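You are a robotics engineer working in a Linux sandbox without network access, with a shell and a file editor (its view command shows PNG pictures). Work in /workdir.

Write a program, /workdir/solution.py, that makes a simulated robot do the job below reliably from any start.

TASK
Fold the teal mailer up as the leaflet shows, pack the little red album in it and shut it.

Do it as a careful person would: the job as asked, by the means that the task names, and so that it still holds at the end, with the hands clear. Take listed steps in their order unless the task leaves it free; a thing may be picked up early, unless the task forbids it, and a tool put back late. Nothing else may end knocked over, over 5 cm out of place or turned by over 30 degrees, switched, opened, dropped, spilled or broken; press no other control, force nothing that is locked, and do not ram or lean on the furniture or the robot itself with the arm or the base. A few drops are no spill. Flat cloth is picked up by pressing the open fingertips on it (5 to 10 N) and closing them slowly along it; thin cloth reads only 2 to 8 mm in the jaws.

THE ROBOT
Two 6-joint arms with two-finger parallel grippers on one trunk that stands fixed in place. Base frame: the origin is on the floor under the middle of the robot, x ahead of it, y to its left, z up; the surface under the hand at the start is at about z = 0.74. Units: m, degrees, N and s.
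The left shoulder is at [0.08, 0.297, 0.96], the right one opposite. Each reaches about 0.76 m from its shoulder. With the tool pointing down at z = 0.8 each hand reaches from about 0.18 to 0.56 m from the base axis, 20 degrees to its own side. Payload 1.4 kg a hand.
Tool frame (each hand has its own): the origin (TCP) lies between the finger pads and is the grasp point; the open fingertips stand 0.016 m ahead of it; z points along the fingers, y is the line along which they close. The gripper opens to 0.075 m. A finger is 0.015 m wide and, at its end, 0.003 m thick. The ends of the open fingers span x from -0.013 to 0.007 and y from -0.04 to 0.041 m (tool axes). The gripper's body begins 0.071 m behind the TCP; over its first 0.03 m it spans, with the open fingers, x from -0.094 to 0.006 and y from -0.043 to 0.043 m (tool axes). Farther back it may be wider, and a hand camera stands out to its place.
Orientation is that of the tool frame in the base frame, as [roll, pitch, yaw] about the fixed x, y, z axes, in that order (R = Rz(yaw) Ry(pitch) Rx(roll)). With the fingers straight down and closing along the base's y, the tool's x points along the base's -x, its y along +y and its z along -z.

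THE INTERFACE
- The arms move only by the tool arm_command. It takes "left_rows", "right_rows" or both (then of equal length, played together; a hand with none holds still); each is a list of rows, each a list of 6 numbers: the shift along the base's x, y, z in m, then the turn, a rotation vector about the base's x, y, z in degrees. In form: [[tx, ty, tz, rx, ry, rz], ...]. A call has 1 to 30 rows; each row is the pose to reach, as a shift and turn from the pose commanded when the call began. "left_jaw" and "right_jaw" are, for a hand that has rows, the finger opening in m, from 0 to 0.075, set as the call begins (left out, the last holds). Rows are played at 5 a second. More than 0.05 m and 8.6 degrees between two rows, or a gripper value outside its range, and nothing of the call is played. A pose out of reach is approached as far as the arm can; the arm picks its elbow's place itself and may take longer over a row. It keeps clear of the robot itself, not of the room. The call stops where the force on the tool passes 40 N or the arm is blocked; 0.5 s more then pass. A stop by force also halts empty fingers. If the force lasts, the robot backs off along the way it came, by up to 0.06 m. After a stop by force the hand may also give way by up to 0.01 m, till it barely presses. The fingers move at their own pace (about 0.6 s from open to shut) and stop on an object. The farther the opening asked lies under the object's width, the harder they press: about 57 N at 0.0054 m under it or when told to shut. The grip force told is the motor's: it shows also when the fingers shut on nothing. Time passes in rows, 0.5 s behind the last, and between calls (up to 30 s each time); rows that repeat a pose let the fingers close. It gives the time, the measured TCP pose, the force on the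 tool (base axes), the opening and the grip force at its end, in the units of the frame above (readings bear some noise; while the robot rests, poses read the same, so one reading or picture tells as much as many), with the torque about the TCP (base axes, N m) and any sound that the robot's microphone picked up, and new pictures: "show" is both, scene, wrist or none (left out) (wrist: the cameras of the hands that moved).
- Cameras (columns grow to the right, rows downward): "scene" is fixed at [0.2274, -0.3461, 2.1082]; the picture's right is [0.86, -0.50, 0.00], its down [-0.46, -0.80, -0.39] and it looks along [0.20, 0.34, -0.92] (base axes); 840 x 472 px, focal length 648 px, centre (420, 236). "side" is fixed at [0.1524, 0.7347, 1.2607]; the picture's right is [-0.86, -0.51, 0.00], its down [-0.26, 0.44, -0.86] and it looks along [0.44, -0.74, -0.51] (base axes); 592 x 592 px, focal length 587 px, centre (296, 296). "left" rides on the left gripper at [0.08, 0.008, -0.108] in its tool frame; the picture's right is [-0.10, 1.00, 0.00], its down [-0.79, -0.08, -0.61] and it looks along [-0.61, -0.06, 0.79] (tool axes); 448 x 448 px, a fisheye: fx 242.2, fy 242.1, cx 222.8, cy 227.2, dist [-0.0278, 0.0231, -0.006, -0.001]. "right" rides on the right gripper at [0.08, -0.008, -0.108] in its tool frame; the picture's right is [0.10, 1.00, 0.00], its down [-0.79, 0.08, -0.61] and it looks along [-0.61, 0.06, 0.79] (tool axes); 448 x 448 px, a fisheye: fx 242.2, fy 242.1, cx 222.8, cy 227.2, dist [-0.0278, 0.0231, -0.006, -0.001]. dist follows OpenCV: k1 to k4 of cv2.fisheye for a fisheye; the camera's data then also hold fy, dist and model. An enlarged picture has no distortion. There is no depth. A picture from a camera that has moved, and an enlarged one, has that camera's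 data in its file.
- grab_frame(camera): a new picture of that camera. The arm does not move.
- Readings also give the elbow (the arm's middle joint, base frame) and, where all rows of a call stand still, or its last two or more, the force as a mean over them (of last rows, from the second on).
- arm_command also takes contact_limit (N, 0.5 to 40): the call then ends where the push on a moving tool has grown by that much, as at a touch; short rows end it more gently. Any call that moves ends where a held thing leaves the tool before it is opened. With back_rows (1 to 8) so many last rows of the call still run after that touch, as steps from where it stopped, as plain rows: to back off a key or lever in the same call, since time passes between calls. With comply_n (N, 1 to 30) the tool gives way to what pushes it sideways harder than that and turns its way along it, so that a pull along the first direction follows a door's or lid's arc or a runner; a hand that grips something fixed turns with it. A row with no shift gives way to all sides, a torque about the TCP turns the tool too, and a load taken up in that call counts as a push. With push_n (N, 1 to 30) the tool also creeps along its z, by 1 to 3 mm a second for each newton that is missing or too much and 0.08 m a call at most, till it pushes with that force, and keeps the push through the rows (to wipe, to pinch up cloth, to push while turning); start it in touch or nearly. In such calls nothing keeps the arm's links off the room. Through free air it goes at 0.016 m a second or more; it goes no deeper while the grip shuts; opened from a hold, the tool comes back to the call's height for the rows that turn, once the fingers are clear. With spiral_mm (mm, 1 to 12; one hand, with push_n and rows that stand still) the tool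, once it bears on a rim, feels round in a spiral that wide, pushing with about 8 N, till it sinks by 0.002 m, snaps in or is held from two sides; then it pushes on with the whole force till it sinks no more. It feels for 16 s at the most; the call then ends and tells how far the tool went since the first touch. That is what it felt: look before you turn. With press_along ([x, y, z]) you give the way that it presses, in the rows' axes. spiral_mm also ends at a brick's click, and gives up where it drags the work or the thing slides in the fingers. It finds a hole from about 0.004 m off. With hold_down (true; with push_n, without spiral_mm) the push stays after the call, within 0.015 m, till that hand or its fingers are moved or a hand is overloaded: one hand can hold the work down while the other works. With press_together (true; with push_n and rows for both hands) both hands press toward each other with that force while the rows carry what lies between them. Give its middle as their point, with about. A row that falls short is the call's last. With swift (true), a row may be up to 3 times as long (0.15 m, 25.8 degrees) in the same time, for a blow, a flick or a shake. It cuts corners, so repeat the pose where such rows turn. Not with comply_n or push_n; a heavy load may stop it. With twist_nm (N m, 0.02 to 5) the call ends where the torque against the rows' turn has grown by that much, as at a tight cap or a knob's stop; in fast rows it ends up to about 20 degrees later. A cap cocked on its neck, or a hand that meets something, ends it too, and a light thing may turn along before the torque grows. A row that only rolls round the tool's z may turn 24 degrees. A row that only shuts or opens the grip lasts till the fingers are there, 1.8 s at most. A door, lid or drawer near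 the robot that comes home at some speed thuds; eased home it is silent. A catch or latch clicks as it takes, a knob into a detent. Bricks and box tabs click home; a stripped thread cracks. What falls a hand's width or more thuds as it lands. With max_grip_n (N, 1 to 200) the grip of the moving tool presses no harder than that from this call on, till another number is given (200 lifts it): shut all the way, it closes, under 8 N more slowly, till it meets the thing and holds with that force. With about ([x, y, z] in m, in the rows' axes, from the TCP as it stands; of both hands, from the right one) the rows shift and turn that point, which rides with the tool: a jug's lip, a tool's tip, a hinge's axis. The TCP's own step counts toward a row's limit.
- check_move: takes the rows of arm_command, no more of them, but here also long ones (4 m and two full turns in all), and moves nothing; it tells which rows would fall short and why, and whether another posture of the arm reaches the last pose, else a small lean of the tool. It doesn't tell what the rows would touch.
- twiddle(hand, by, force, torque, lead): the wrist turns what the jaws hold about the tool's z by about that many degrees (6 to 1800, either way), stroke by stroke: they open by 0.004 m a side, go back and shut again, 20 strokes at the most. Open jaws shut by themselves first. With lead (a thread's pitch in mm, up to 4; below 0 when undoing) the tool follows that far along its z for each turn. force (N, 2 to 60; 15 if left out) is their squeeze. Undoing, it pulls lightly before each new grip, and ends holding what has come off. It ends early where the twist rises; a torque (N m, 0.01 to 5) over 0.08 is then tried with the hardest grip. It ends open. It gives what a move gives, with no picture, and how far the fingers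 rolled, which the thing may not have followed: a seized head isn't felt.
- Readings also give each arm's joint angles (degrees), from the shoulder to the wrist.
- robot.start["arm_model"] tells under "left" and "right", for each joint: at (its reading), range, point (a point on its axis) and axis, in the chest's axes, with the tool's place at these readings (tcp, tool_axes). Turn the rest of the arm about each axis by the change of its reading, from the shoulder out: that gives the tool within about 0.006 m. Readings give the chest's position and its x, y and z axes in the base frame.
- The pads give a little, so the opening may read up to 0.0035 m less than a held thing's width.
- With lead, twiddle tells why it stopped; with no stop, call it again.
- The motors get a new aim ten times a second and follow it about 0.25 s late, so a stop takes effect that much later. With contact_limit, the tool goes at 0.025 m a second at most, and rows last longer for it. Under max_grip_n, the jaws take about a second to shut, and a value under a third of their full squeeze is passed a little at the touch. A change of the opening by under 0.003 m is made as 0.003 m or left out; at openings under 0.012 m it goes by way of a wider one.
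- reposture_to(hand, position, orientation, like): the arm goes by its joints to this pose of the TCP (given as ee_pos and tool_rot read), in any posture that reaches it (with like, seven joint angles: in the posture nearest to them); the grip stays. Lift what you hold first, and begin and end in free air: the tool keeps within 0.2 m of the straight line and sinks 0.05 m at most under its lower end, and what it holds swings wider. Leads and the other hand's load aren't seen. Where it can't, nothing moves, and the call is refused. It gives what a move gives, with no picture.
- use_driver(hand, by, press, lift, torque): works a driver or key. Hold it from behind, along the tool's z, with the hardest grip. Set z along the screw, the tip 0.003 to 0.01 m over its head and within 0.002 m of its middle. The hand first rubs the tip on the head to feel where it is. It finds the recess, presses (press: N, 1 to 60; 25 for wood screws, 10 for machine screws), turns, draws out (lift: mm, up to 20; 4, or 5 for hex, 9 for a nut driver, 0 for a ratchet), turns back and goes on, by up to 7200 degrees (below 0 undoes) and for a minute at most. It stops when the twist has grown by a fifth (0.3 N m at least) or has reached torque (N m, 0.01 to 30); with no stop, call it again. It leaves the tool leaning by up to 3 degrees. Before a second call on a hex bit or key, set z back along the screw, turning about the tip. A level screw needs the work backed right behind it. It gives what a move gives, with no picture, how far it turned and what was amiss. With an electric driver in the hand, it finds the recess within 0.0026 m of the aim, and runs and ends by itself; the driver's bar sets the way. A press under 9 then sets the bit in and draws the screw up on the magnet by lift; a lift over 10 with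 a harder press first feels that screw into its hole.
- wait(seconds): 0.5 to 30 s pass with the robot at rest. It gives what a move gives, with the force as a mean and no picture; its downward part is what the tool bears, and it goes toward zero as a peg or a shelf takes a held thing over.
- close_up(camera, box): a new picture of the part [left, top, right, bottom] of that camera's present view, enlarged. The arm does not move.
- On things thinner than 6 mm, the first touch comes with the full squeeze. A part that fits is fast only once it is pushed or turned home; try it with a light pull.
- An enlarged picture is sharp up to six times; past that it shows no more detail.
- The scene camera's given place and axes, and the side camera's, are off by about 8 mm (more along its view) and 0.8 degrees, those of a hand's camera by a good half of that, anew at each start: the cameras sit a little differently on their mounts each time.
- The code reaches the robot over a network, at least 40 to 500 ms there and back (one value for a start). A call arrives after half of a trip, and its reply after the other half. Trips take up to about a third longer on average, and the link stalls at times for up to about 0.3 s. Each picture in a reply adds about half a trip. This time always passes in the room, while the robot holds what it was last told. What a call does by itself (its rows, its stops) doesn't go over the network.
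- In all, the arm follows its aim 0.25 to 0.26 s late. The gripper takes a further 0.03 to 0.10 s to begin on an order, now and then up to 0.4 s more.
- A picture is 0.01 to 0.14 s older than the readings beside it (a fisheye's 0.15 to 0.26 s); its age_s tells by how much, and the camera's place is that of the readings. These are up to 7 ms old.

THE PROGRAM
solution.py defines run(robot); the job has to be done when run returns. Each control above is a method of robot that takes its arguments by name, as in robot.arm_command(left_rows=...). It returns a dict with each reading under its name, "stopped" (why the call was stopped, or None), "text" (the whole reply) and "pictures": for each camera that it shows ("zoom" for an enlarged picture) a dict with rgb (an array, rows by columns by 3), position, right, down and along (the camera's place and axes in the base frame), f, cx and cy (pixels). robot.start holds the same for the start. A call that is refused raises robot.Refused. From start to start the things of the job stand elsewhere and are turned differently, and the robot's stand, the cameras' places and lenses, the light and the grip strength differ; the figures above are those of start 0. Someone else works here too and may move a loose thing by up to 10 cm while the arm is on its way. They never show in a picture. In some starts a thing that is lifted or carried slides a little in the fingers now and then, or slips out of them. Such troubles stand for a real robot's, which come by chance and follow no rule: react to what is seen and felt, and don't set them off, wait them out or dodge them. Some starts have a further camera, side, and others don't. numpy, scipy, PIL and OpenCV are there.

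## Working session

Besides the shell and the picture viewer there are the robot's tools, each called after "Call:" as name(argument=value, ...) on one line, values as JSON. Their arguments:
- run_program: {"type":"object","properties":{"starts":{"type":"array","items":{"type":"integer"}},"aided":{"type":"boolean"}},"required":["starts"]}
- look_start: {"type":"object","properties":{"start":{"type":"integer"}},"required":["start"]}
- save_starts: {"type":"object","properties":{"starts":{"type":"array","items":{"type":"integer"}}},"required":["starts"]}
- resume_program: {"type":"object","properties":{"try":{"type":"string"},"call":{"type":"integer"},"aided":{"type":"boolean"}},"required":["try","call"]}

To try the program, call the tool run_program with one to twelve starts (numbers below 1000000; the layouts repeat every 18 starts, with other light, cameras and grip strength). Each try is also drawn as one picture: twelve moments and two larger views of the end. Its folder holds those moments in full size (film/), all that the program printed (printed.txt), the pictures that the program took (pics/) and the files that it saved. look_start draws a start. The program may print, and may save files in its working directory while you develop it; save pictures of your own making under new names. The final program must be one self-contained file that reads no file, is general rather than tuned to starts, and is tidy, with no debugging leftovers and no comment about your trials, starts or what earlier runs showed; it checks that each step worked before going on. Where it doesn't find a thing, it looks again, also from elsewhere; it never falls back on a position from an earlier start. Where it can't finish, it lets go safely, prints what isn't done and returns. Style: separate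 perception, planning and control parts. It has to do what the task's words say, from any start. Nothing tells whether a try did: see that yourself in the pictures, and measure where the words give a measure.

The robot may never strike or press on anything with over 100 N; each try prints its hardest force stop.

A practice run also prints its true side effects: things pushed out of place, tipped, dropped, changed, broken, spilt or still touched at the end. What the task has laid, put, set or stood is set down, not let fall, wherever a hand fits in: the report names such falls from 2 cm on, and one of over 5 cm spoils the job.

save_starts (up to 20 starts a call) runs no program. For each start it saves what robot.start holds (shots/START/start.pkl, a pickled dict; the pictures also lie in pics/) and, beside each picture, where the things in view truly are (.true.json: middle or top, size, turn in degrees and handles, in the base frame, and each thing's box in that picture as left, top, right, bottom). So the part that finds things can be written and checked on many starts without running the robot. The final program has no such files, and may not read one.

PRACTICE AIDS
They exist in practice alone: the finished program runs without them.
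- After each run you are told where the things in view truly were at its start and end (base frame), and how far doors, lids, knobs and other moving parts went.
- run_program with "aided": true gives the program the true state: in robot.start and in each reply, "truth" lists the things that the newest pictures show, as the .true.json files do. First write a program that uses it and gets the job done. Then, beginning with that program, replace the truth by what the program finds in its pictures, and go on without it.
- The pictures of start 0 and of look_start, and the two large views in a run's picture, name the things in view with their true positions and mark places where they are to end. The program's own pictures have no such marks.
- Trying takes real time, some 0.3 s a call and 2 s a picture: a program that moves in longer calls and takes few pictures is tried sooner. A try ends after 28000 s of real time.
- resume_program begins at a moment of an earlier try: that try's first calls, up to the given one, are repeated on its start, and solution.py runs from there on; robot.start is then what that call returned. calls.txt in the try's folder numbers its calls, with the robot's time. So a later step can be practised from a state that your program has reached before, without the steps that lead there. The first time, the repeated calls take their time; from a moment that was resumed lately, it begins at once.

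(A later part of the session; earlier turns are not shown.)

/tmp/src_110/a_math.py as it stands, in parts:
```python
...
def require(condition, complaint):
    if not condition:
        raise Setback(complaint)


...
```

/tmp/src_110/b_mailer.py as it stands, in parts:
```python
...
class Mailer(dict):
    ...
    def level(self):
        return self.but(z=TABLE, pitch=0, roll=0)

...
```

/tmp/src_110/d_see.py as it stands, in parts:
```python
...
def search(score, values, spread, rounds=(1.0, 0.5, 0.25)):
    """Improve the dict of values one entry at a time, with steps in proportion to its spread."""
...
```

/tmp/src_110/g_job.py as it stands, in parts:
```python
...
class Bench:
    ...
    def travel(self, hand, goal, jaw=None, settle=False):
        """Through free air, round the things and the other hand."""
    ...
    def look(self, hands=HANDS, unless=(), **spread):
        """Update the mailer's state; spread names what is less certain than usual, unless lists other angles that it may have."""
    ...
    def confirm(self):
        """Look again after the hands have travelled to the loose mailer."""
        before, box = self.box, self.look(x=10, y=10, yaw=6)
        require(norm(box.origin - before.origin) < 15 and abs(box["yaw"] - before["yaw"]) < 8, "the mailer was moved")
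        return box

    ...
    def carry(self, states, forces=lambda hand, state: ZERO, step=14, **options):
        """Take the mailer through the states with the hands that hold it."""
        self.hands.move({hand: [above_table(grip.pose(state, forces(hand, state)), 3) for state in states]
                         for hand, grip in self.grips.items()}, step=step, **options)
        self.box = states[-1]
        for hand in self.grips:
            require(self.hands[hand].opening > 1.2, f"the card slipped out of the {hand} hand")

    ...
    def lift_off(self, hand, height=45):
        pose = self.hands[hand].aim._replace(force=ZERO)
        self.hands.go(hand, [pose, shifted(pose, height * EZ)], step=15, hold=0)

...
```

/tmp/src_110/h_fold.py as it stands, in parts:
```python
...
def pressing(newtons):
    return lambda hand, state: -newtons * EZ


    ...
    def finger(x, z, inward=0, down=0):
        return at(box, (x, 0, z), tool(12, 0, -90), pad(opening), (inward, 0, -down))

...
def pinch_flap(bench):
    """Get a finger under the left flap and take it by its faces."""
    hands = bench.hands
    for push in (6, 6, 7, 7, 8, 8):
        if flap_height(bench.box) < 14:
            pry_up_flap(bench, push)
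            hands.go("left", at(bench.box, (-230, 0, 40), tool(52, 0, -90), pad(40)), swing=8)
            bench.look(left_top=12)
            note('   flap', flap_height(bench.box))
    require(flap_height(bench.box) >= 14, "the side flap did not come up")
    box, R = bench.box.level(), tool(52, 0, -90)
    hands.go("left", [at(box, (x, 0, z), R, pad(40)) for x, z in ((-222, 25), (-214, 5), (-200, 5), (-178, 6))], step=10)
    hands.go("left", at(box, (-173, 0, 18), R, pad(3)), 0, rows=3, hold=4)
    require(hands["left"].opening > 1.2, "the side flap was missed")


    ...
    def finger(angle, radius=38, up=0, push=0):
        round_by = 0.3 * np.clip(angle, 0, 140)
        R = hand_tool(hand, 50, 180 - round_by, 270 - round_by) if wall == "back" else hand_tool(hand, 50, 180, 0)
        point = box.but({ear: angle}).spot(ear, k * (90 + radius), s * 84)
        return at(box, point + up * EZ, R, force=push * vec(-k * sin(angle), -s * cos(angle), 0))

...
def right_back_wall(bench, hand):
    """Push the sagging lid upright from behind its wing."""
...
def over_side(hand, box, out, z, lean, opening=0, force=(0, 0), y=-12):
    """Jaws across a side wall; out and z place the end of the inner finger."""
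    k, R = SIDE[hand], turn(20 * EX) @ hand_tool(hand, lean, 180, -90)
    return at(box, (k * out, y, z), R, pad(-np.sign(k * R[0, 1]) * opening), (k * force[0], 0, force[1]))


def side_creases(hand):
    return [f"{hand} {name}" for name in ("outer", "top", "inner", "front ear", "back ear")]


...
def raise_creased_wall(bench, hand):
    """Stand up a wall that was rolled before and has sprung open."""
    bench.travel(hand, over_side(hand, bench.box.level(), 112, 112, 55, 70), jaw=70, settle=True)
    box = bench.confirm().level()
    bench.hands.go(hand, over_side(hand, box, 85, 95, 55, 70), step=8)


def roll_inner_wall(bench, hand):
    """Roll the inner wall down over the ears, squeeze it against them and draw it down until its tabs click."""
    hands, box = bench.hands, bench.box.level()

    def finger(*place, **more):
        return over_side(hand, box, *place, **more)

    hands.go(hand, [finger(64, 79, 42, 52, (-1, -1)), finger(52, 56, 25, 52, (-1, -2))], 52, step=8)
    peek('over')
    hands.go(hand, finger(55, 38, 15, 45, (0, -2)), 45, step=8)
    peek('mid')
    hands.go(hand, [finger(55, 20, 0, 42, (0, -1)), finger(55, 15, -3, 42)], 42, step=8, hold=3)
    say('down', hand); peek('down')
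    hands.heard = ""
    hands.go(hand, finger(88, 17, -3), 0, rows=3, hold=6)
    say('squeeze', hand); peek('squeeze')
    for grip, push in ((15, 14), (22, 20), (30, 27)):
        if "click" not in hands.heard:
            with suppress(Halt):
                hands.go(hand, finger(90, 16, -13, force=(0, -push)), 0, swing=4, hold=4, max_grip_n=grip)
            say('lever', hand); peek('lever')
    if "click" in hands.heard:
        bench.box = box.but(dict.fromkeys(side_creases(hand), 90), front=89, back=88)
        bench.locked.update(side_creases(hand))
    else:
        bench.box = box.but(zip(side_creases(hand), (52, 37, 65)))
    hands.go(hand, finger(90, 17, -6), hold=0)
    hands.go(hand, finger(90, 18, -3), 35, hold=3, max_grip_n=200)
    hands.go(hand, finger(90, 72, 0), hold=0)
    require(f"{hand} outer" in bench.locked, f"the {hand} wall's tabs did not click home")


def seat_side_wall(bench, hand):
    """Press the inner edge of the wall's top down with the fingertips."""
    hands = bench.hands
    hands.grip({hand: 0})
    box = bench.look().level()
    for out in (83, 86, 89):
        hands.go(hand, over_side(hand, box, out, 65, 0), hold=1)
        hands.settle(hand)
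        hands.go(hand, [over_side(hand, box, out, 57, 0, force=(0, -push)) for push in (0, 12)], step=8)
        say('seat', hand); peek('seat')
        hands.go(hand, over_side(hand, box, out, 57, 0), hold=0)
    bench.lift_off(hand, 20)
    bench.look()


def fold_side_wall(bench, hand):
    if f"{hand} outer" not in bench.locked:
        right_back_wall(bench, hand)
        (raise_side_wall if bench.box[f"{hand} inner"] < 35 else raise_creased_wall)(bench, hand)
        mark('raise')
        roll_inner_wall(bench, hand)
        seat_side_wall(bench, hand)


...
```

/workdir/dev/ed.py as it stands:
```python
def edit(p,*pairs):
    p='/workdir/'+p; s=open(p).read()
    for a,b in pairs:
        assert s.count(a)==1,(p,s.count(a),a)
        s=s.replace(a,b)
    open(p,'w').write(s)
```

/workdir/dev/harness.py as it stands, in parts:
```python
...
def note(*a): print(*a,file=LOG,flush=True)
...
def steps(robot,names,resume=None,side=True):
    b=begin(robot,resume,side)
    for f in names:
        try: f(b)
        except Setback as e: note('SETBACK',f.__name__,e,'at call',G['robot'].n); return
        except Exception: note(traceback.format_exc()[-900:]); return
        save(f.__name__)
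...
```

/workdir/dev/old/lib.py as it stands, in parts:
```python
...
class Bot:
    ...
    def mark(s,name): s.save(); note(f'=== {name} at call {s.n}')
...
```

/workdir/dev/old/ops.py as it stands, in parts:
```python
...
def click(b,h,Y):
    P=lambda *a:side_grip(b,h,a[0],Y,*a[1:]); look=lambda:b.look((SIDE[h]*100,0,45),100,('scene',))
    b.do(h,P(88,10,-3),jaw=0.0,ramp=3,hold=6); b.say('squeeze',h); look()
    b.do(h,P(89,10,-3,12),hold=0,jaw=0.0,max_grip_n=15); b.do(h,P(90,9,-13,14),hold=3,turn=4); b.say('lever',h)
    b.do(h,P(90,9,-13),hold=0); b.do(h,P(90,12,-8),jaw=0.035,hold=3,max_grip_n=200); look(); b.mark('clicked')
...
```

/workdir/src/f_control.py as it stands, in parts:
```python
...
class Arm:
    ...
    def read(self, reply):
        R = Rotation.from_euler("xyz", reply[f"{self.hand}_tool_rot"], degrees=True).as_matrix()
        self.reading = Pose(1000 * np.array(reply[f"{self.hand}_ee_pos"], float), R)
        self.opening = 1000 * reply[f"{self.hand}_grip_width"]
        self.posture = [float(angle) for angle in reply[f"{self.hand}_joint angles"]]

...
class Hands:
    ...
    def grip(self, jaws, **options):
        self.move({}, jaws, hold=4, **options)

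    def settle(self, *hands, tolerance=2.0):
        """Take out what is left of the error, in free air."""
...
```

View /tmp/a.png

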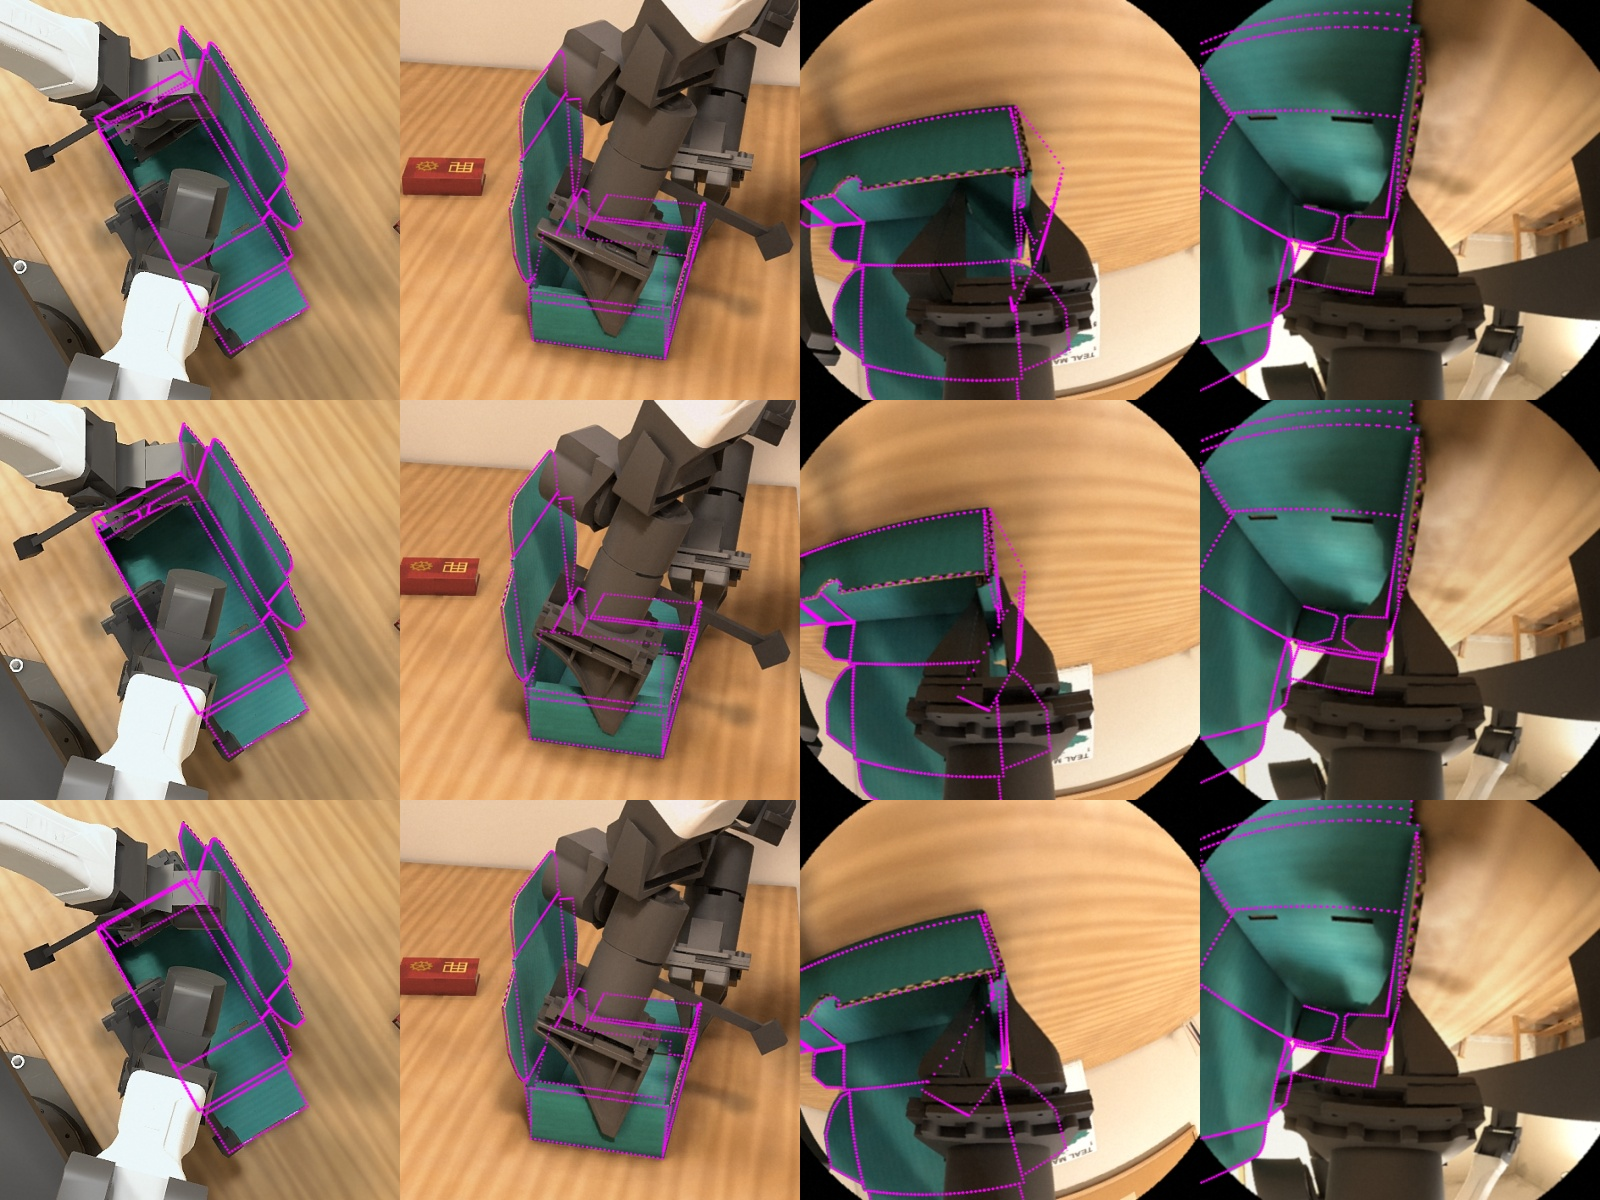

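```bash
cd /workdir; python - <<'EOF'
import glob,re
for d in sorted(glob.glob('runs/10[1-9]_*')+glob.glob('runs/11[01]_*')):
    L=open(d+'/notes.txt').read().split('\n')
    for i,l in enumerate(L):
        m=re.search(r'\] squeeze ([lr]) (\[.*?\]) e=(\[.*?\]) F=(\[.*?\]) w=(\S+)',l)
        if m and m[1]=='l':
            h=m[1]; g=lambda s,k:(re.search(r' %s=(-?\d+)'%k,s) or [0,'?'])[1]
            out=f"{d[5:]:14s} sq {re.sub(' +',' ',m[2]):16s} w={m[5]} t={g(L[i+1],h+'t')} i={g(L[i+1],h+'i')} b={g(L[i+1],'b')} f={g(L[i+1],'f')} |"
            for j in range(i+2,min(i+12,len(L))):
                if 'click' in L[j] and 'heard' in L[j]: out+=' CLICK'
                if 'peek lever' in L[j]: out+=f" {g(L[j],h+'t')}/{g(L[j],h+'i')}/b{g(L[j],'b')}"
                if 'look' in L[j]: break
            print(out)
EOF
grep -n "top\|inner" src/b_mailer.py | head
```

```text
101_start1     sq [-88 -6 22]      w=8.6 t=69 i=111 b=86 f=87 | CLICK 80/100/b86
101_start10    sq [-87 -5 25]      w=8.8 t=70 i=110 b=87 f=87 | CLICK 80/100/b87
101_start11    sq [-89 -7 24]      w=8.8 t=69 i=111 b=86 f=87 | CLICK
101_start11    sq [-90 -16 14]     w=8.8 t=79 i=101 b=88 f=88 |
101_start11    sq [-90 -15 16]     w=8.8 t=78 i=103 b=88 f=88 |
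101_start11    sq [-90 -15 15]     w=8.8 t=77 i=104 b=88 f=88 |
101_start4     sq [-87 -7 22]      w=8.8 t=72 i=108 b=86 f=88 | CLICK 80/100/b86
101_start7     sq [-87 -8 19]      w=8.7 t=68 i=112 b=85 f=87 | CLICK 80/101/b85
110_start11    sq [-89 -5 22]      w=8.8 t=68 i=112 b=83 f=86 | CLICK 80/101/b84
110_start12    sq [-88 -7 23]      w=8.8 t=70 i=110 b=85 f=87 | CLICK 80/100/b85
110_start13    sq [-86 -4 21]      w=8.7 t=68 i=112 b=86 f=87 | CLICK 80/101/b86
110_start15    sq [-84 -7 21]      w=8.4 t=69 i=111 b=83 f=88 | 78/102/b84 CLICK 79/101/b84
110_start2     sq [-86 -9 18]      w=8.6 t=68 i=112 b=86 f=87 | CLICK 80/101/b86
110_start8     sq [-89 -8 19]      w=8.7 t=70 i=110 b=84 f=87 | CLICK 80/100/b84
111_start100   sq [-87 -7 22]      w=8.7 t=69 i=111 b=84 f=87 | CLICK 80/100/b84
111_start101   sq [-89 -7 20]      w=8.6 t=68 i=112 b=85 f=86 | CLICK 80/101/b85
111_start102   sq [-86 -5 23]      w=8.7 t=70 i=110 b=84 f=87 | CLICK 80/101/b84
111_start103   sq [-87 -7 22]      w=8.5 t=68 i=112 b=83 f=87 | 74/106/b83 75/106/b83 76/104/b83
111_start103   sq [-87 -12 13]     w=8.5 t=70 i=110 b=83 f=83 | 74/106/b83 74/106/b83 74/106/b83
111_start103   sq [-89 -11 18]     w=8.5 t=64 i=116 b=83 f=82 | 66/114/b83 66/114/b83 66/113/b83
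111_start103   sq [-88 -10 18]     w=8.5 t=59 i=120 b=82 f=82 | 63/117/b82 63/116/b83 64/116/b83
111_start104   sq [-89 -5 23]      w=8.6 t=68 i=112 b=86 f=86 | CLICK 80/100/b86
111_start105   sq [-85 -8 22]      w=8.5 t=69 i=111 b=84 f=88 | CLICK 80/101/b85
111_start106   sq [-89 -6 20]      w=8.8 t=69 i=111 b=83 f=87 | 78/102/b84 79/102/b84 79/102/b84
111_start106   sq [-88 -11 14]     w=8.6 t=69 i=111 b=84 f=83 | 76/104/b84 76/104/b84 76/104/b84
111_start106   sq [-88 -12 15]     w=8.5 t=64 i=116 b=82 f=82 | 65/114/b83 66/114/b83 66/114/b83
111_start106   sq [-90 -11 15]     w=8.6 t=63 i=116 b=83 f=82 | 65/115/b83 66/114/b83 66/114/b83
111_start107   sq [-89 -6 22]      w=8.6 t=69 i=111 b=84 f=87 | CLICK 80/101/b84
111_start108   sq [-87 -9 20]      w=8.6 t=70 i=110 b=84 f=87 | CLICK 80/101/b84
111_start109   sq [-89 -1 26]      w=8.7 t=69 i=111 b=86 f=87 | CLICK 80/101/b86
111_start110   sq [-87 -7 20]      w=8.7 t=68 i=112 b=86 f=87 | CLICK 80/101/b86
111_start111   sq [-86 -8 21]      w=8.6 t=69 i=111 b=83 f=87 | CLICK 79/101/b84
20:    inner = [(153.1, 56), (204.5, 53)]
26:        "top": ("outer", 146.4, [(146.4, -56.3), (153.1, -56.3), (153.1, 56.3), (146.4, 56.3)]),
27:        "inner": ("top", 153.1, inner + [(x, -y) for x, y in inner[::-1]]),
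```

```bash
cd /workdir; for s in 103 106; do grep -A1 "SETBACK" runs/111_start$s/notes.txt | grep look | cut -c1-200; grep "peek over" runs/111_start$s/notes.txt | cut -c1-150; done; grep -A14 "click" runs/111_start104/notes.txt | cut -c1-170 | head -40
```

```text
  [272] look [371  28] -91 z1 p2 r1 n514 b3 | dxy=[-2  2] dyaw=0 tilt=2 lfe=90 lo=90 f=83(+3) lt=74(-14) li=105(-38) b=83 ro=1(+6) ri=0(-4)
  [306] look [372  26] -92 z0 p0 r-0 n566 b4 | dxy=[-1  1] dyaw=-0 tilt=0 lfe=86 lo=52 f=81 li=64 lbe=89(-3) b=81
  [341] look [372  29] -92 z1 p0 r1 n609 b4 | dxy=[-1  1] dyaw=-0 tilt=0 lfe=87 lo=52 f=82 li=67(+9) lbe=86 b=82
  [249] peek over:  lfe=90 lo=90 f=87 lt=74 li=13 lbe=94 b=82
  [283] peek over: tilt=2 lfe=90 lo=90 f=83 lt=74 li=105 lbe=90 b=83
  [317] peek over:  lfe=87 lo=74 f=81 lt=50 li=64 lbe=89 b=81
  [352] peek over:  lfe=87 lo=75 f=82 lt=48 li=67 lbe=88 b=81
  [270] look [372  28] -93 z4 p2 r0 n773 b2 | dxy=[1 0] dyaw=1 tilt=3 lfe=90 lo=90 lt=74(-38) f=83 li=104(-39) b=84
  [304] look [371  25] -92 z2 p-0 r0 n662 b2 | dxy=[1 0] dyaw=0 tilt=1 lfe=86 lo=52 f=81 li=64 lbe=89(-11) b=82
  [337] look [373  29] -93 z1 p-1 r-0 n696 b2 | dxy=[ 1 -1] dyaw=1 tilt=0 lfe=86 lo=52 f=81 li=67 lbe=86(-9) b=82
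  [247] peek over:  lfe=90 lo=90 lt=73 f=87 li=13 lbe=94 b=82
  [281] peek over: tilt=3 lfe=90 lo=90 lt=75 f=83 li=104 lbe=90 b=84
  [314] peek over:  lfe=87 lo=79 lt=48 f=81 li=64 lbe=90 b=82
  [348] peek over:  lfe=87 lo=74 lt=48 f=81 li=67 lbe=88 b=81
   ! 245 ['heard: click, click']
  [245] lever l [-92  -7  21] e=[-3  6  4] F=[-5  0 19] w=15.1
  [246] peek lever:  lfe=90 lt=80 lo=90 li=100 lbe=90 f=86 b=86
  [254] look [376  28] -93 z-0 p-0 r0 n804 b3 | dxy=[ 0 -1] dyaw=0 tilt=0 lt=80(+10) li=99(-9) f=87 b=88
  [257] seat l [-83 -24  39] e=[  0 -11 -18] F=[2 2 4] w=0.0
  [258] peek seat:  lt=80 li=99 f=87 b=88
  [264] seat l [-88 -14  58] e=[-2 -1  0] F=[ 0  0 16] w=0.0
  [265] peek seat:  f=86 b=88
  [271] seat l [-90 -14  57] e=[-1 -1  0] F=[-1  1 18] w=0.0
  [272] peek seat:  f=86 b=88
  [278] look [376  29] -92 z-1 p-0 r0 n800 b3 | dxy=[0 0] dyaw=-0 tilt=0 f=87 b=88
=== fold_left_wall done at call 278
  [287] look [382  32] -84 z0 p-0 r0 n699 b4 | dxy=[-1  0] dyaw=-0 tilt=1 f=88 b=88
  [297] look [390  30] -85 z-1 p0 r1 n714 b8 | dxy=[ 0 -1] dyaw=-0 tilt=0 f=88 b=88
=== hold_left_wall done at call 297
--
   ! 354 ['heard: click, click']
  [354] lever r [88 -9 21] e=[-2  4  5] F=[ 4  0 18] w=13.3
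  [355] peek lever:  f=88 rfe=90 ro=90 rbe=90 rt=80 ri=100
  [363] look [394  30] -86 z-0 p-0 r-0 n687 b9 | dxy=[0 0] dyaw=0 tilt=0 f=88 rt=80(+10) ri=99(-9)
  [366] seat r [ 86 -17  54] e=[ 3 -4 -3] F=[ 0  0 13] w=0.0
  [367] peek seat:  f=89 rt=86 ri=93
  [371] seat r [ 89 -18  54] e=[ 3 -6 -3] F=[ 0  0 16] w=0.0
  [372] peek seat:  f=89
  [375] seat r [ 93 -18  54] e=[ 4 -6 -3] F=[-1 -1 14] w=0.0
  [376] peek seat:  f=89
  [382] look [394  30] -86 z-0 p-0 r-0 n780 b10 | dxy=[0 1] dyaw=0 tilt=0 f=89
=== fold_right_wall done at call 382
  [390] look [388  91] -90 z-1 p-0 r-0 n697 b4 | dxy=[-1  1] dyaw=0 tilt=0 f=89 b=89
=== set_mailer_aside done at call 390
  [392] album (array([ 642., -145.,  751.]), 17) (array([1.3, 0.8]), 0)
```

```bash
cd /workdir; cp -r src /tmp/src_112; python - <<'EOF'
import sys; sys.path.insert(0,'dev')
from ed import edit
edit('src/h_fold.py',
('''    bench.travel(hand, over_side(hand, bench.box.level(), 112, 112, 55, 70), jaw=70, settle=True)
    box = bench.confirm().level()
''','''    bench.travel(hand, over_side(hand, bench.box.level(), 112, 112, 55, 70), jaw=70, settle=True)
    box = bench.confirm().level()
    bench.carry([box.but(front=90)], pressing(4))
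'''),
('''    """Roll the inner wall down over the ears, squeeze it against them and draw it down until its tabs click."""''',
 '''    """Roll the inner wall down over the ears, squeeze it against them and draw its tabs down into their slots."""'''),
('''    hands.heard = ""
    hands.go(hand, finger(88, 17, -3), 0''','''    hands.go(hand, finger(88, 17, -3), 0'''),
('''    for grip, push in ((15, 14), (22, 20), (30, 27)):
        if "click" not in hands.heard:
''','''    for grip, push in ((15, 14), (22, 20)):
        if not tabs_clicked(bench, hand):
'''),
('''    if "click" in hands.heard:
        bench.box = box.but(dict.fromkeys(side_creases(hand), 90), front=89, back=88)
        bench.locked.update(side_creases(hand))
    else:
        bench.box = box.but(zip(side_creases(hand), (52, 37, 65)))
    hands.go(hand, finger(90, 17, -6), hold=0)
''','''    bench.box = box.but(dict.fromkeys(side_creases(hand), 90), front=87, back=86)
    hands.go(hand, finger(90, 17, -6), hold=0)
'''),
('''    hands.go(hand, finger(90, 72, 0), hold=0)
    require(f"{hand} outer" in bench.locked, f"the {hand} wall's tabs did not click home")
''','''    hands.go(hand, finger(90, 72, 0), hold=0)
    hands.grip({hand: 0})
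    bench.look(unless=[] if tabs_clicked(bench, hand) else [dict(zip(side_creases(hand), (52, 37, 65)))])
    require(wall_is_rolled(bench.box, hand), f"the {hand} wall sprang open")
'''),
('''def roll_inner_wall(''','''def wall_is_rolled(box, hand):
    return box[f"{hand} outer"] > 78 and box[f"{hand} top"] + box[f"{hand} inner"] > 150


def tabs_clicked(bench, hand):
    """After the click, the creases of that side count as square for good."""
    if "click" in bench.hands.heard:
        bench.box = bench.box.but(dict.fromkeys(side_creases(hand), 90))
        bench.locked.update(side_creases(hand))
    return f"{hand} outer" in bench.locked


def roll_inner_wall('''),
('''    hands = bench.hands
    hands.grip({hand: 0})
    box = bench.look().level()
    for out in (83, 86, 89):
        hands.go(hand, over_side(hand, box, out, 65, 0), hold=1)
        hands.settle(hand)
        hands.go(hand, [over_side(hand, box, out, 57, 0, force=(0, -push)) for push in (0, 12)], step=8)
''','''    hands, box = bench.hands, bench.box.level()
    for out in (83, 86, 89):
        hands.go(hand, over_side(hand, box, out, 65, 0), hold=1)
        hands.settle(hand)
        hands.go(hand, [over_side(hand, box, out, 57, 0, force=(0, -push)) for push in (0, 12)], step=8)
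'''),
('''    bench.lift_off(hand, 20)
    bench.look()
''','''    bench.lift_off(hand, 20)
    require(tabs_clicked(bench, hand), f"the {hand} wall's tabs did not click home")
    bench.look()
'''),
('''    if f"{hand} outer" not in bench.locked:
        right_back_wall(bench, hand)
        (raise_side_wall if bench.box[f"{hand} inner"] < 35 else raise_creased_wall)(bench, hand)
        mark('raise')
        roll_inner_wall(bench, hand)
        seat_side_wall(bench, hand)
''','''    if wall_is_rolled(bench.box, hand):
        bench.travel(hand, over_side(hand, bench.box.level(), 90, 80, 0), jaw=0)
        bench.confirm()
    else:
        bench.hands.heard = ""
        right_back_wall(bench, hand)
        (raise_side_wall if bench.box[f"{hand} inner"] < 35 else raise_creased_wall)(bench, hand)
        mark('raise')
        roll_inner_wall(bench, hand)
    seat_side_wall(bench, hand)
'''))
EOF
cat > solution.py <<'EOF'
import sys; sys.path.insert(0,'/workdir/dev')
from harness import *
def roll(b): b.hands.heard=''; roll_inner_wall(b,'left')
def seat(b): seat_side_wall(b,'left')
def run(robot):
    t=robot.start['time']; note(t)
    steps(robot,[roll,seat],resume=tuple(eval(open('/workdir/dev/resume.txt').read())))
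EOF
echo "('111_start103',247)" > dev/resume.txt
```

```text
(no output)
```

Call:
resume_program(try="111_start103", call=247, aided=true)

```text
start 103: the program ran to its end; ended at 505 s after 41 calls; force stops 0; side effects: swap box front is still touched; picture: runs/113_start103/film.png
truly, at the start (base frame, m): teal mailer middle [0.361, 0.214, 0.741], turned -78.0 degrees; little red album middle [0.497, -0.177, 0.751], turned -78.0 degrees; teal mailer inside top [0.365, 0.214, 0.743], turned -78.0 degrees; teal mailer left front ear middle [0.254, 0.309, 0.741], turned to -0.0 degrees (shut 90.0, open 0.0); teal mailer left outer wall middle [0.336, 0.331, 0.741], turned to -0.0 degrees (shut 90.0, open 0.0); teal mailer front wall middle [0.278, 0.196, 0.741], turned to 0.0 degrees (shut 90.0, open 0.0); teal mailer left wall top middle [0.33, 0.36, 0.741], turned to 0.0 degrees (shut 90.0, open 0.0); teal mailer left inner wall middle [0.323, 0.389, 0.741], turned to 0.0 degrees (shut 90.0, open 0.0); teal mailer left back ear middle [0.419, 0.345, 0.741], turned to 0.0 degrees (shut 90.0, open 0.0); teal mailer back wall middle [0.445, 0.232, 0.741], turned to -0.0 degrees (shut 90.0, open 0.0); teal mailer right front ear middle [0.303, 0.083, 0.741], turned to -0.0 degrees (shut 90.0, open 0.0); teal mailer right outer wall middle [0.386, 0.096, 0.741], turned to -0.0 degrees (shut 90.0, open 0.0); teal mailer right wall top middle [0.393, 0.067, 0.741], turned to 0.0 degrees (shut 90.0, open 0.0); teal mailer left lid wing middle [0.507, 0.349, 0.741], turned to 0.0 degrees (shut 90.0, open 0.0); teal mailer right back ear middle [0.468, 0.118, 0.741], turned to 0.0 degrees (shut 90.0, open 0.0); teal mailer lid middle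 [0.527, 0.249, 0.741], turned to -0.0 degrees (shut 90.0, open 0.0)
truly, at the end (base frame, m): teal mailer middle [0.386, 0.029, 0.742], turned -94.0 degrees; little red album middle [0.614, -0.181, 0.751], turned -82.0 degrees; teal mailer inside top [0.39, 0.029, 0.743], turned -94.0 degrees; teal mailer left wall top middle [0.392, 0.119, 0.795], turned to 86.4 degrees (shut 90.0, open 0.0); teal mailer right front ear middle [0.317, -0.082, 0.767], turned to -0.9 degrees (shut 90.0, open 0.0); teal mailer front wall middle [0.325, 0.033, 0.768], turned to 86.9 degrees (shut 90.0, open 0.0); teal mailer left inner wall middle [0.391, 0.115, 0.769], turned to 92.8 degrees (shut 90.0, open 0.0); teal mailer left front ear middle [0.357, 0.121, 0.768], turned to 89.5 degrees (shut 90.0, open 0.0); teal mailer left outer wall middle [0.392, 0.122, 0.768], turned to 89.4 degrees (shut 90.0, open 0.0); teal mailer left lid wing middle [0.454, 0.126, 0.854], turned to 1.4 degrees (shut 90.0, open 0.0); teal mailer left back ear middle [0.425, 0.117, 0.768], turned to 89.5 degrees (shut 90.0, open 0.0); teal mailer right outer wall middle [0.378, -0.091, 0.742], turned to 0.9 degrees (shut 90.0, open 0.0); teal mailer right wall top middle [0.376, -0.12, 0.743], turned to 1.2 degrees (shut 90.0, open 0.0); teal mailer lid middle [0.447, 0.025, 0.852], turned to 0.9 degrees (shut 90.0, open 0.0); teal mailer back wall middle [0.445, 0.025, 0.768], turned to 88.0 degrees (shut 90.0, open 0.0); teal mailer right back ear middle [0.438, -0.091, 0.767], turned to -0.9 degrees (shut 90.0, open 0.0)
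truly, parts that move: teal mailer left front ear turns from 90 (shut) to 0 (open) degrees: -0 at the start, -0 to 90 on the way, 89.5 at the end; teal mailer left outer wall turns from 90 (shut) to 0 (open) degrees: -0 at the start, -0 to 90.5 on the way, 89.4 at the end; teal mailer front wall turns from 90 (shut) to 0 (open) degrees: 0 at the start, 0 to 86.9 on the way, 86.9 at the end; teal mailer left wall top turns from 90 (shut) to 0 (open) degrees: 0 at the start, 0 to 91.8 on the way, 86.4 at the end; teal mailer left inner wall turns from 90 (shut) to 0 (open) degrees: 0 at the start, 0 to 111.6 on the way, 92.8 at the end; teal mailer left back ear turns from 90 (shut) to 0 (open) degrees: 0 at the start, 0 to 94.6 on the way, 89.5 at the end; teal mailer back wall turns from 90 (shut) to 0 (open) degrees: -0 at the start, -0 to 88 on the way, 88 at the end; teal mailer right front ear turns from 90 (shut) to 0 (open) degrees: -0 at the start, -1 to -0 on the way, -0.9 at the end
```

```bash
cd /workdir; cut -c1-170 runs/113_start103/notes.txt | tail -22
```

```text
460.0
  [249] peek over:  lt=73 li=13 lo=90 f=87 lfe=90 lbe=94 b=82
  [251] peek mid:  lt=84 li=31 lo=90 f=87 lfe=90 lbe=95 b=83
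  [252] down l [-73  -7  19] e=[2 6 3] F=[-1 -3  2] w=41.9
  [253] peek down:  lt=92 li=47 lo=90 f=87 lfe=90 lbe=93 b=85
  [254] squeeze l [-87  -7  20] e=[1 5 3] F=[-1  2  3] w=8.7
  [255] peek squeeze:  lt=68 li=112 lo=90 f=87 lfe=90 lbe=90 b=83
  [256] lever l [-89 -10  16] e=[0 3 1] F=[-4  2 15] w=14.5
  [257] peek lever:  lt=75 li=105 lo=90 f=87 lfe=90 lbe=90 b=83
  [258] lever l [-89 -11  15] e=[1 2 0] F=[-4  2 22] w=14.5
  [259] peek lever:  lt=75 li=105 lo=90 f=87 lfe=90 lbe=90 b=83
  [267] look [385  30] -94 z0 p-0 r0 n648 b9 | dxy=[0 0] dyaw=-0 tilt=0 lt=74(+16) li=105(-15) lo=90 f=87 lfe=90 lbe=90 b=83
=== roll done at call 267
   ! 269 ['heard: click, click']
  [269] seat l [-83 -15  53] e=[ 0 -2 -4] F=[ 0  0 14] w=0.0
  [270] peek seat:  lt=82 li=97 lo=90 f=87 lfe=90 lbe=90 b=88
  [276] seat l [-85 -17  54] e=[ 1 -5 -3] F=[-1 -1 17] w=0.0
  [277] peek seat:  lt=86 li=93 lo=90 f=87 lfe=90 lbe=90 b=88
  [281] seat l [-89 -16  54] e=[ 0 -3 -3] F=[ 1 -1 15] w=0.0
  [282] peek seat:  lt=86 li=93 lo=90 f=87 lfe=90 lbe=90 b=88
  [288] look [385  31] -94 z0 p-0 r-0 n572 b10 | dxy=[0 1] dyaw=-0 tilt=0 lt=86(+4) f=87 lw=1(+3) b=88
=== seat done at call 288
```

```bash
cd /workdir; grep "===" runs/111_start106/notes.txt | tail -8
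cat > solution.py <<'EOF'
import sys; sys.path.insert(0,'/workdir/dev')
from harness import *
def run(robot):
    steps(robot,[fold_left_wall],resume=('111_start106',304))
EOF
```

```text
=== fold_left_ears done at call 220
=== raise done at call 245
=== recover done at call 270
=== raise done at call 279
=== recover done at call 304
=== raise done at call 312
=== recover done at call 337
=== raise done at call 346
```

Call:
resume_program(try="111_start106", call=304, aided=true)

```text
start 106: the program ran to its end; ended at 601 s after 47 calls; force stops 0; side effects: swap box front is still touched; picture: runs/114_start106/film.png
truly, at the start (base frame, m): teal mailer middle [0.414, 0.163, 0.741], turned -96.0 degrees; little red album middle [0.651, -0.02, 0.751], turned 111.0 degrees; teal mailer inside top [0.418, 0.163, 0.743], turned -96.0 degrees; teal mailer left front ear middle [0.343, 0.288, 0.741], turned to -0.0 degrees (shut 90.0, open 0.0); teal mailer left outer wall middle [0.427, 0.283, 0.741], turned to -0.0 degrees (shut 90.0, open 0.0); teal mailer left wall top middle [0.431, 0.312, 0.741], turned to 0.0 degrees (shut 90.0, open 0.0); teal mailer front wall middle [0.329, 0.173, 0.741], turned to 0.0 degrees (shut 90.0, open 0.0); teal mailer left inner wall middle [0.434, 0.342, 0.741], turned to 0.0 degrees (shut 90.0, open 0.0); teal mailer left back ear middle [0.511, 0.269, 0.741], turned to 0.0 degrees (shut 90.0, open 0.0); teal mailer back wall middle [0.499, 0.154, 0.741], turned to -0.0 degrees (shut 90.0, open 0.0); teal mailer right front ear middle [0.317, 0.058, 0.741], turned to -0.0 degrees (shut 90.0, open 0.0); teal mailer right outer wall middle [0.401, 0.044, 0.741], turned to -0.0 degrees (shut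 90.0, open 0.0); teal mailer left lid wing middle [0.595, 0.245, 0.741], turned to 0.0 degrees (shut 90.0, open 0.0); teal mailer lid middle [0.582, 0.144, 0.741], turned to -0.0 degrees (shut 90.0, open 0.0); teal mailer right wall top middle [0.397, 0.015, 0.741], turned to 0.0 degrees (shut 90.0, open 0.0); teal mailer right back ear middle [0.485, 0.039, 0.741], turned to 0.0 degrees (shut 90.0, open 0.0)
truly, at the end (base frame, m): teal mailer middle [0.374, 0.025, 0.742], turned -92.0 degrees; little red album middle [0.606, -0.184, 0.751], turned 99.0 degrees; teal mailer inside top [0.378, 0.025, 0.743], turned -92.0 degrees; teal mailer left inner wall middle [0.378, 0.124, 0.796], turned to 66.0 degrees (shut 90.0, open 0.0); teal mailer front wall middle [0.315, 0.027, 0.768], turned to 90.2 degrees (shut 90.0, open 0.0); teal mailer right front ear middle [0.311, -0.088, 0.767], turned to -0.6 degrees (shut 90.0, open 0.0); teal mailer left wall top middle [0.378, 0.15, 0.787], turned to 49.3 degrees (shut 90.0, open 0.0); teal mailer left front ear middle [0.344, 0.118, 0.767], turned to 87.0 degrees (shut 90.0, open 0.0); teal mailer left outer wall middle [0.378, 0.135, 0.763], turned to 52.2 degrees (shut 90.0, open 0.0); teal mailer left back ear middle [0.414, 0.113, 0.77], turned to 92.1 degrees (shut 90.0, open 0.0); teal mailer left lid wing middle [0.45, 0.124, 0.853], turned to 1.2 degrees (shut 90.0, open 0.0); teal mailer right outer wall middle [0.37, -0.095, 0.742], turned to 0.7 degrees (shut 90.0, open 0.0); teal mailer right wall top middle [0.369, -0.124, 0.742], turned to 0.4 degrees (shut 90.0, open 0.0); teal mailer lid middle [0.446, 0.023, 0.851], turned to 0.7 degrees (shut 90.0, open 0.0); teal mailer back wall middle [0.437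, 0.023, 0.768], turned to 82.8 degrees (shut 90.0, open 0.0); teal mailer right back ear middle [0.433, -0.092, 0.767], turned to -0.8 degrees (shut 90.0, open 0.0)
truly, parts that move: teal mailer left front ear turns from 90 (shut) to 0 (open) degrees: -0 at the start, -11.8 to 145.7 on the way, 87 at the end; teal mailer left outer wall turns from 90 (shut) to 0 (open) degrees: -0 at the start, -0 to 90.5 on the way, 52.2 at the end; teal mailer left wall top turns from 90 (shut) to 0 (open) degrees: 0 at the start, 0 to 91.2 on the way, 49.3 at the end; teal mailer front wall turns from 90 (shut) to 0 (open) degrees: 0 at the start, 0 to 140.3 on the way, 90.2 at the end; teal mailer left inner wall turns from 90 (shut) to 0 (open) degrees: 0 at the start, -1.3 to 113.4 on the way, 66 at the end; teal mailer left back ear turns from 90 (shut) to 0 (open) degrees: 0 at the start, -10.2 to 154.4 on the way, 92.1 at the end; teal mailer back wall turns from 90 (shut) to 0 (open) degrees: -0 at the start, -0 to 140.9 on the way, 82.8 at the end; teal mailer right front ear turns from 90 (shut) to 0 (open) degrees: -0 at the start, -11.8 to -0 on the way, -0.6 at the end
```

```bash
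cd /workdir; cut -c1-170 runs/114_start106/notes.txt | tail -26
```

```text
  [311] look [371  25] -92 z2 p-0 r0 n734 b2 | dxy=[1 0] dyaw=0 tilt=1 f=81 b=82 lfe=86 li=64 lo=52 lbe=89(-11) lt=49
=== raise done at call 313
  [315] peek over:  f=90 b=82 lfe=89 li=64 lo=82 lbe=90 lt=48
  [317] peek mid:  f=90 b=82 lfe=89 li=72 lo=84 lbe=88 lt=56
  [318] down l [-77 -10  17] e=[-1  3  1] F=[-2 -1  1] w=41.9
  [319] peek down:  f=90 b=82 lfe=90 li=80 lo=89 lbe=91 lt=63
  [320] squeeze l [-90 -12  18] e=[-2  0  0] F=[-2  1 -1] w=8.6
  [321] peek squeeze:  f=90 b=83 lfe=90 li=113 lo=90 lbe=90 lt=67
  [322] lever l [-94 -13  15] e=[-4 -1 -2] F=[-5 -1 15] w=15.6
  [323] peek lever:  f=90 b=83 lfe=90 li=109 lo=90 lbe=90 lt=71
  [324] lever l [-93 -14  14] e=[-4 -1 -2] F=[-5  2 19] w=15.6
  [325] peek lever:  f=90 b=83 lfe=90 li=109 lo=90 lbe=90 lt=71
  [333] look [373  26] -92 z1 p-0 r0 n724 b8 | dxy=[2 0] dyaw=1 tilt=0 f=90 b=83 lfe=90 li=108(-18) lo=90 lbe=90 lt=70(+19)
  [335] seat l [-75 -12  54] e=[ 8  0 -2] F=[ 2  0 12] w=0.0
  [336] peek seat:  f=90 b=85 lfe=88 li=71 lo=62 lbe=106 lt=48
  [341] seat l [-80 -13  54] e=[ 6 -1 -2] F=[ 1 -1 13] w=0.0
  [342] peek seat:  f=90 b=85 lfe=88 li=69 lo=60 lbe=108 lt=51
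  [348] seat l [-89 -15  55] e=[ 0 -3 -2] F=[ 0 -1 17] w=0.0
  [349] peek seat:  f=90 b=83 lfe=87 li=68 lo=54 lbe=97 lt=51
SETBACK fold_left_wall the left wall's tabs did not click home at call 351
```

```bash
cd /workdir; sed -i 's/for out in (83, 86, 89):/for out in (88, 85, 90):/' src/h_fold.py
```

```text
(no output)
```

Call:
resume_program(try="111_start106", call=304, aided=true)

```text
start 106: the program ran to its end; ended at 601 s after 47 calls; force stops 0; side effects: swap box front is still touched; picture: runs/115_start106/film.png
truly, at the start (base frame, m): teal mailer middle [0.414, 0.163, 0.741], turned -96.0 degrees; little red album middle [0.651, -0.02, 0.751], turned 111.0 degrees; teal mailer inside top [0.418, 0.163, 0.743], turned -96.0 degrees; teal mailer left front ear middle [0.343, 0.288, 0.741], turned to -0.0 degrees (shut 90.0, open 0.0); teal mailer left outer wall middle [0.427, 0.283, 0.741], turned to -0.0 degrees (shut 90.0, open 0.0); teal mailer left wall top middle [0.431, 0.312, 0.741], turned to 0.0 degrees (shut 90.0, open 0.0); teal mailer front wall middle [0.329, 0.173, 0.741], turned to 0.0 degrees (shut 90.0, open 0.0); teal mailer left inner wall middle [0.434, 0.342, 0.741], turned to 0.0 degrees (shut 90.0, open 0.0); teal mailer left back ear middle [0.511, 0.269, 0.741], turned to 0.0 degrees (shut 90.0, open 0.0); teal mailer back wall middle [0.499, 0.154, 0.741], turned to -0.0 degrees (shut 90.0, open 0.0); teal mailer right front ear middle [0.317, 0.058, 0.741], turned to -0.0 degrees (shut 90.0, open 0.0); teal mailer right outer wall middle [0.401, 0.044, 0.741], turned to -0.0 degrees (shut 90.0, open 0.0); teal mailer left lid wing middle [0.595, 0.245, 0.741], turned to 0.0 degrees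 (shut 90.0, open 0.0); teal mailer lid middle [0.582, 0.144, 0.741], turned to -0.0 degrees (shut 90.0, open 0.0); teal mailer right wall top middle [0.397, 0.015, 0.741], turned to 0.0 degrees (shut 90.0, open 0.0); teal mailer right back ear middle [0.485, 0.039, 0.741], turned to 0.0 degrees (shut 90.0, open 0.0)
truly, at the end (base frame, m): teal mailer middle [0.374, 0.025, 0.742], turned -92.0 degrees; little red album middle [0.606, -0.184, 0.751], turned 99.0 degrees; teal mailer inside top [0.378, 0.025, 0.743], turned -92.0 degrees; teal mailer left inner wall middle [0.378, 0.126, 0.796], turned to 65.9 degrees (shut 90.0, open 0.0); teal mailer front wall middle [0.315, 0.027, 0.768], turned to 90.1 degrees (shut 90.0, open 0.0); teal mailer right front ear middle [0.311, -0.089, 0.767], turned to -0.6 degrees (shut 90.0, open 0.0); teal mailer left wall top middle [0.379, 0.152, 0.786], turned to 49.3 degrees (shut 90.0, open 0.0); teal mailer left front ear middle [0.344, 0.118, 0.767], turned to 86.9 degrees (shut 90.0, open 0.0); teal mailer left outer wall middle [0.378, 0.135, 0.762], turned to 50.4 degrees (shut 90.0, open 0.0); teal mailer left back ear middle [0.414, 0.113, 0.77], turned to 92.0 degrees (shut 90.0, open 0.0); teal mailer left lid wing middle [0.45, 0.124, 0.853], turned to 1.2 degrees (shut 90.0, open 0.0); teal mailer right outer wall middle [0.37, -0.095, 0.742], turned to 0.7 degrees (shut 90.0, open 0.0); teal mailer right wall top middle [0.369, -0.125, 0.742], turned to 0.4 degrees (shut 90.0, open 0.0); teal mailer lid middle [0.446, 0.023, 0.851], turned to 0.6 degrees (shut 90.0, open 0.0); teal mailer back wall middle [0.437, 0.023, 0.768], turned to 82.8 degrees (shut 90.0, open 0.0); teal mailer right back ear middle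 [0.433, -0.093, 0.767], turned to -0.8 degrees (shut 90.0, open 0.0)
truly, parts that move: teal mailer left front ear turns from 90 (shut) to 0 (open) degrees: -0 at the start, -0 to 90 on the way, 86.9 at the end; teal mailer left outer wall turns from 90 (shut) to 0 (open) degrees: -0 at the start, -0 to 90.5 on the way, 50.4 at the end; teal mailer left wall top turns from 90 (shut) to 0 (open) degrees: 0 at the start, 0 to 71.7 on the way, 49.3 at the end; teal mailer front wall turns from 90 (shut) to 0 (open) degrees: 0 at the start, 0 to 90.2 on the way, 90.1 at the end; teal mailer left inner wall turns from 90 (shut) to 0 (open) degrees: 0 at the start, 0 to 113.1 on the way, 65.9 at the end; teal mailer left back ear turns from 90 (shut) to 0 (open) degrees: 0 at the start, 0 to 107 on the way, 92 at the end; teal mailer back wall turns from 90 (shut) to 0 (open) degrees: -0 at the start, -0 to 85.1 on the way, 82.8 at the end; teal mailer right front ear turns from 90 (shut) to 0 (open) degrees: -0 at the start, -0.7 to -0 on the way, -0.6 at the end
```

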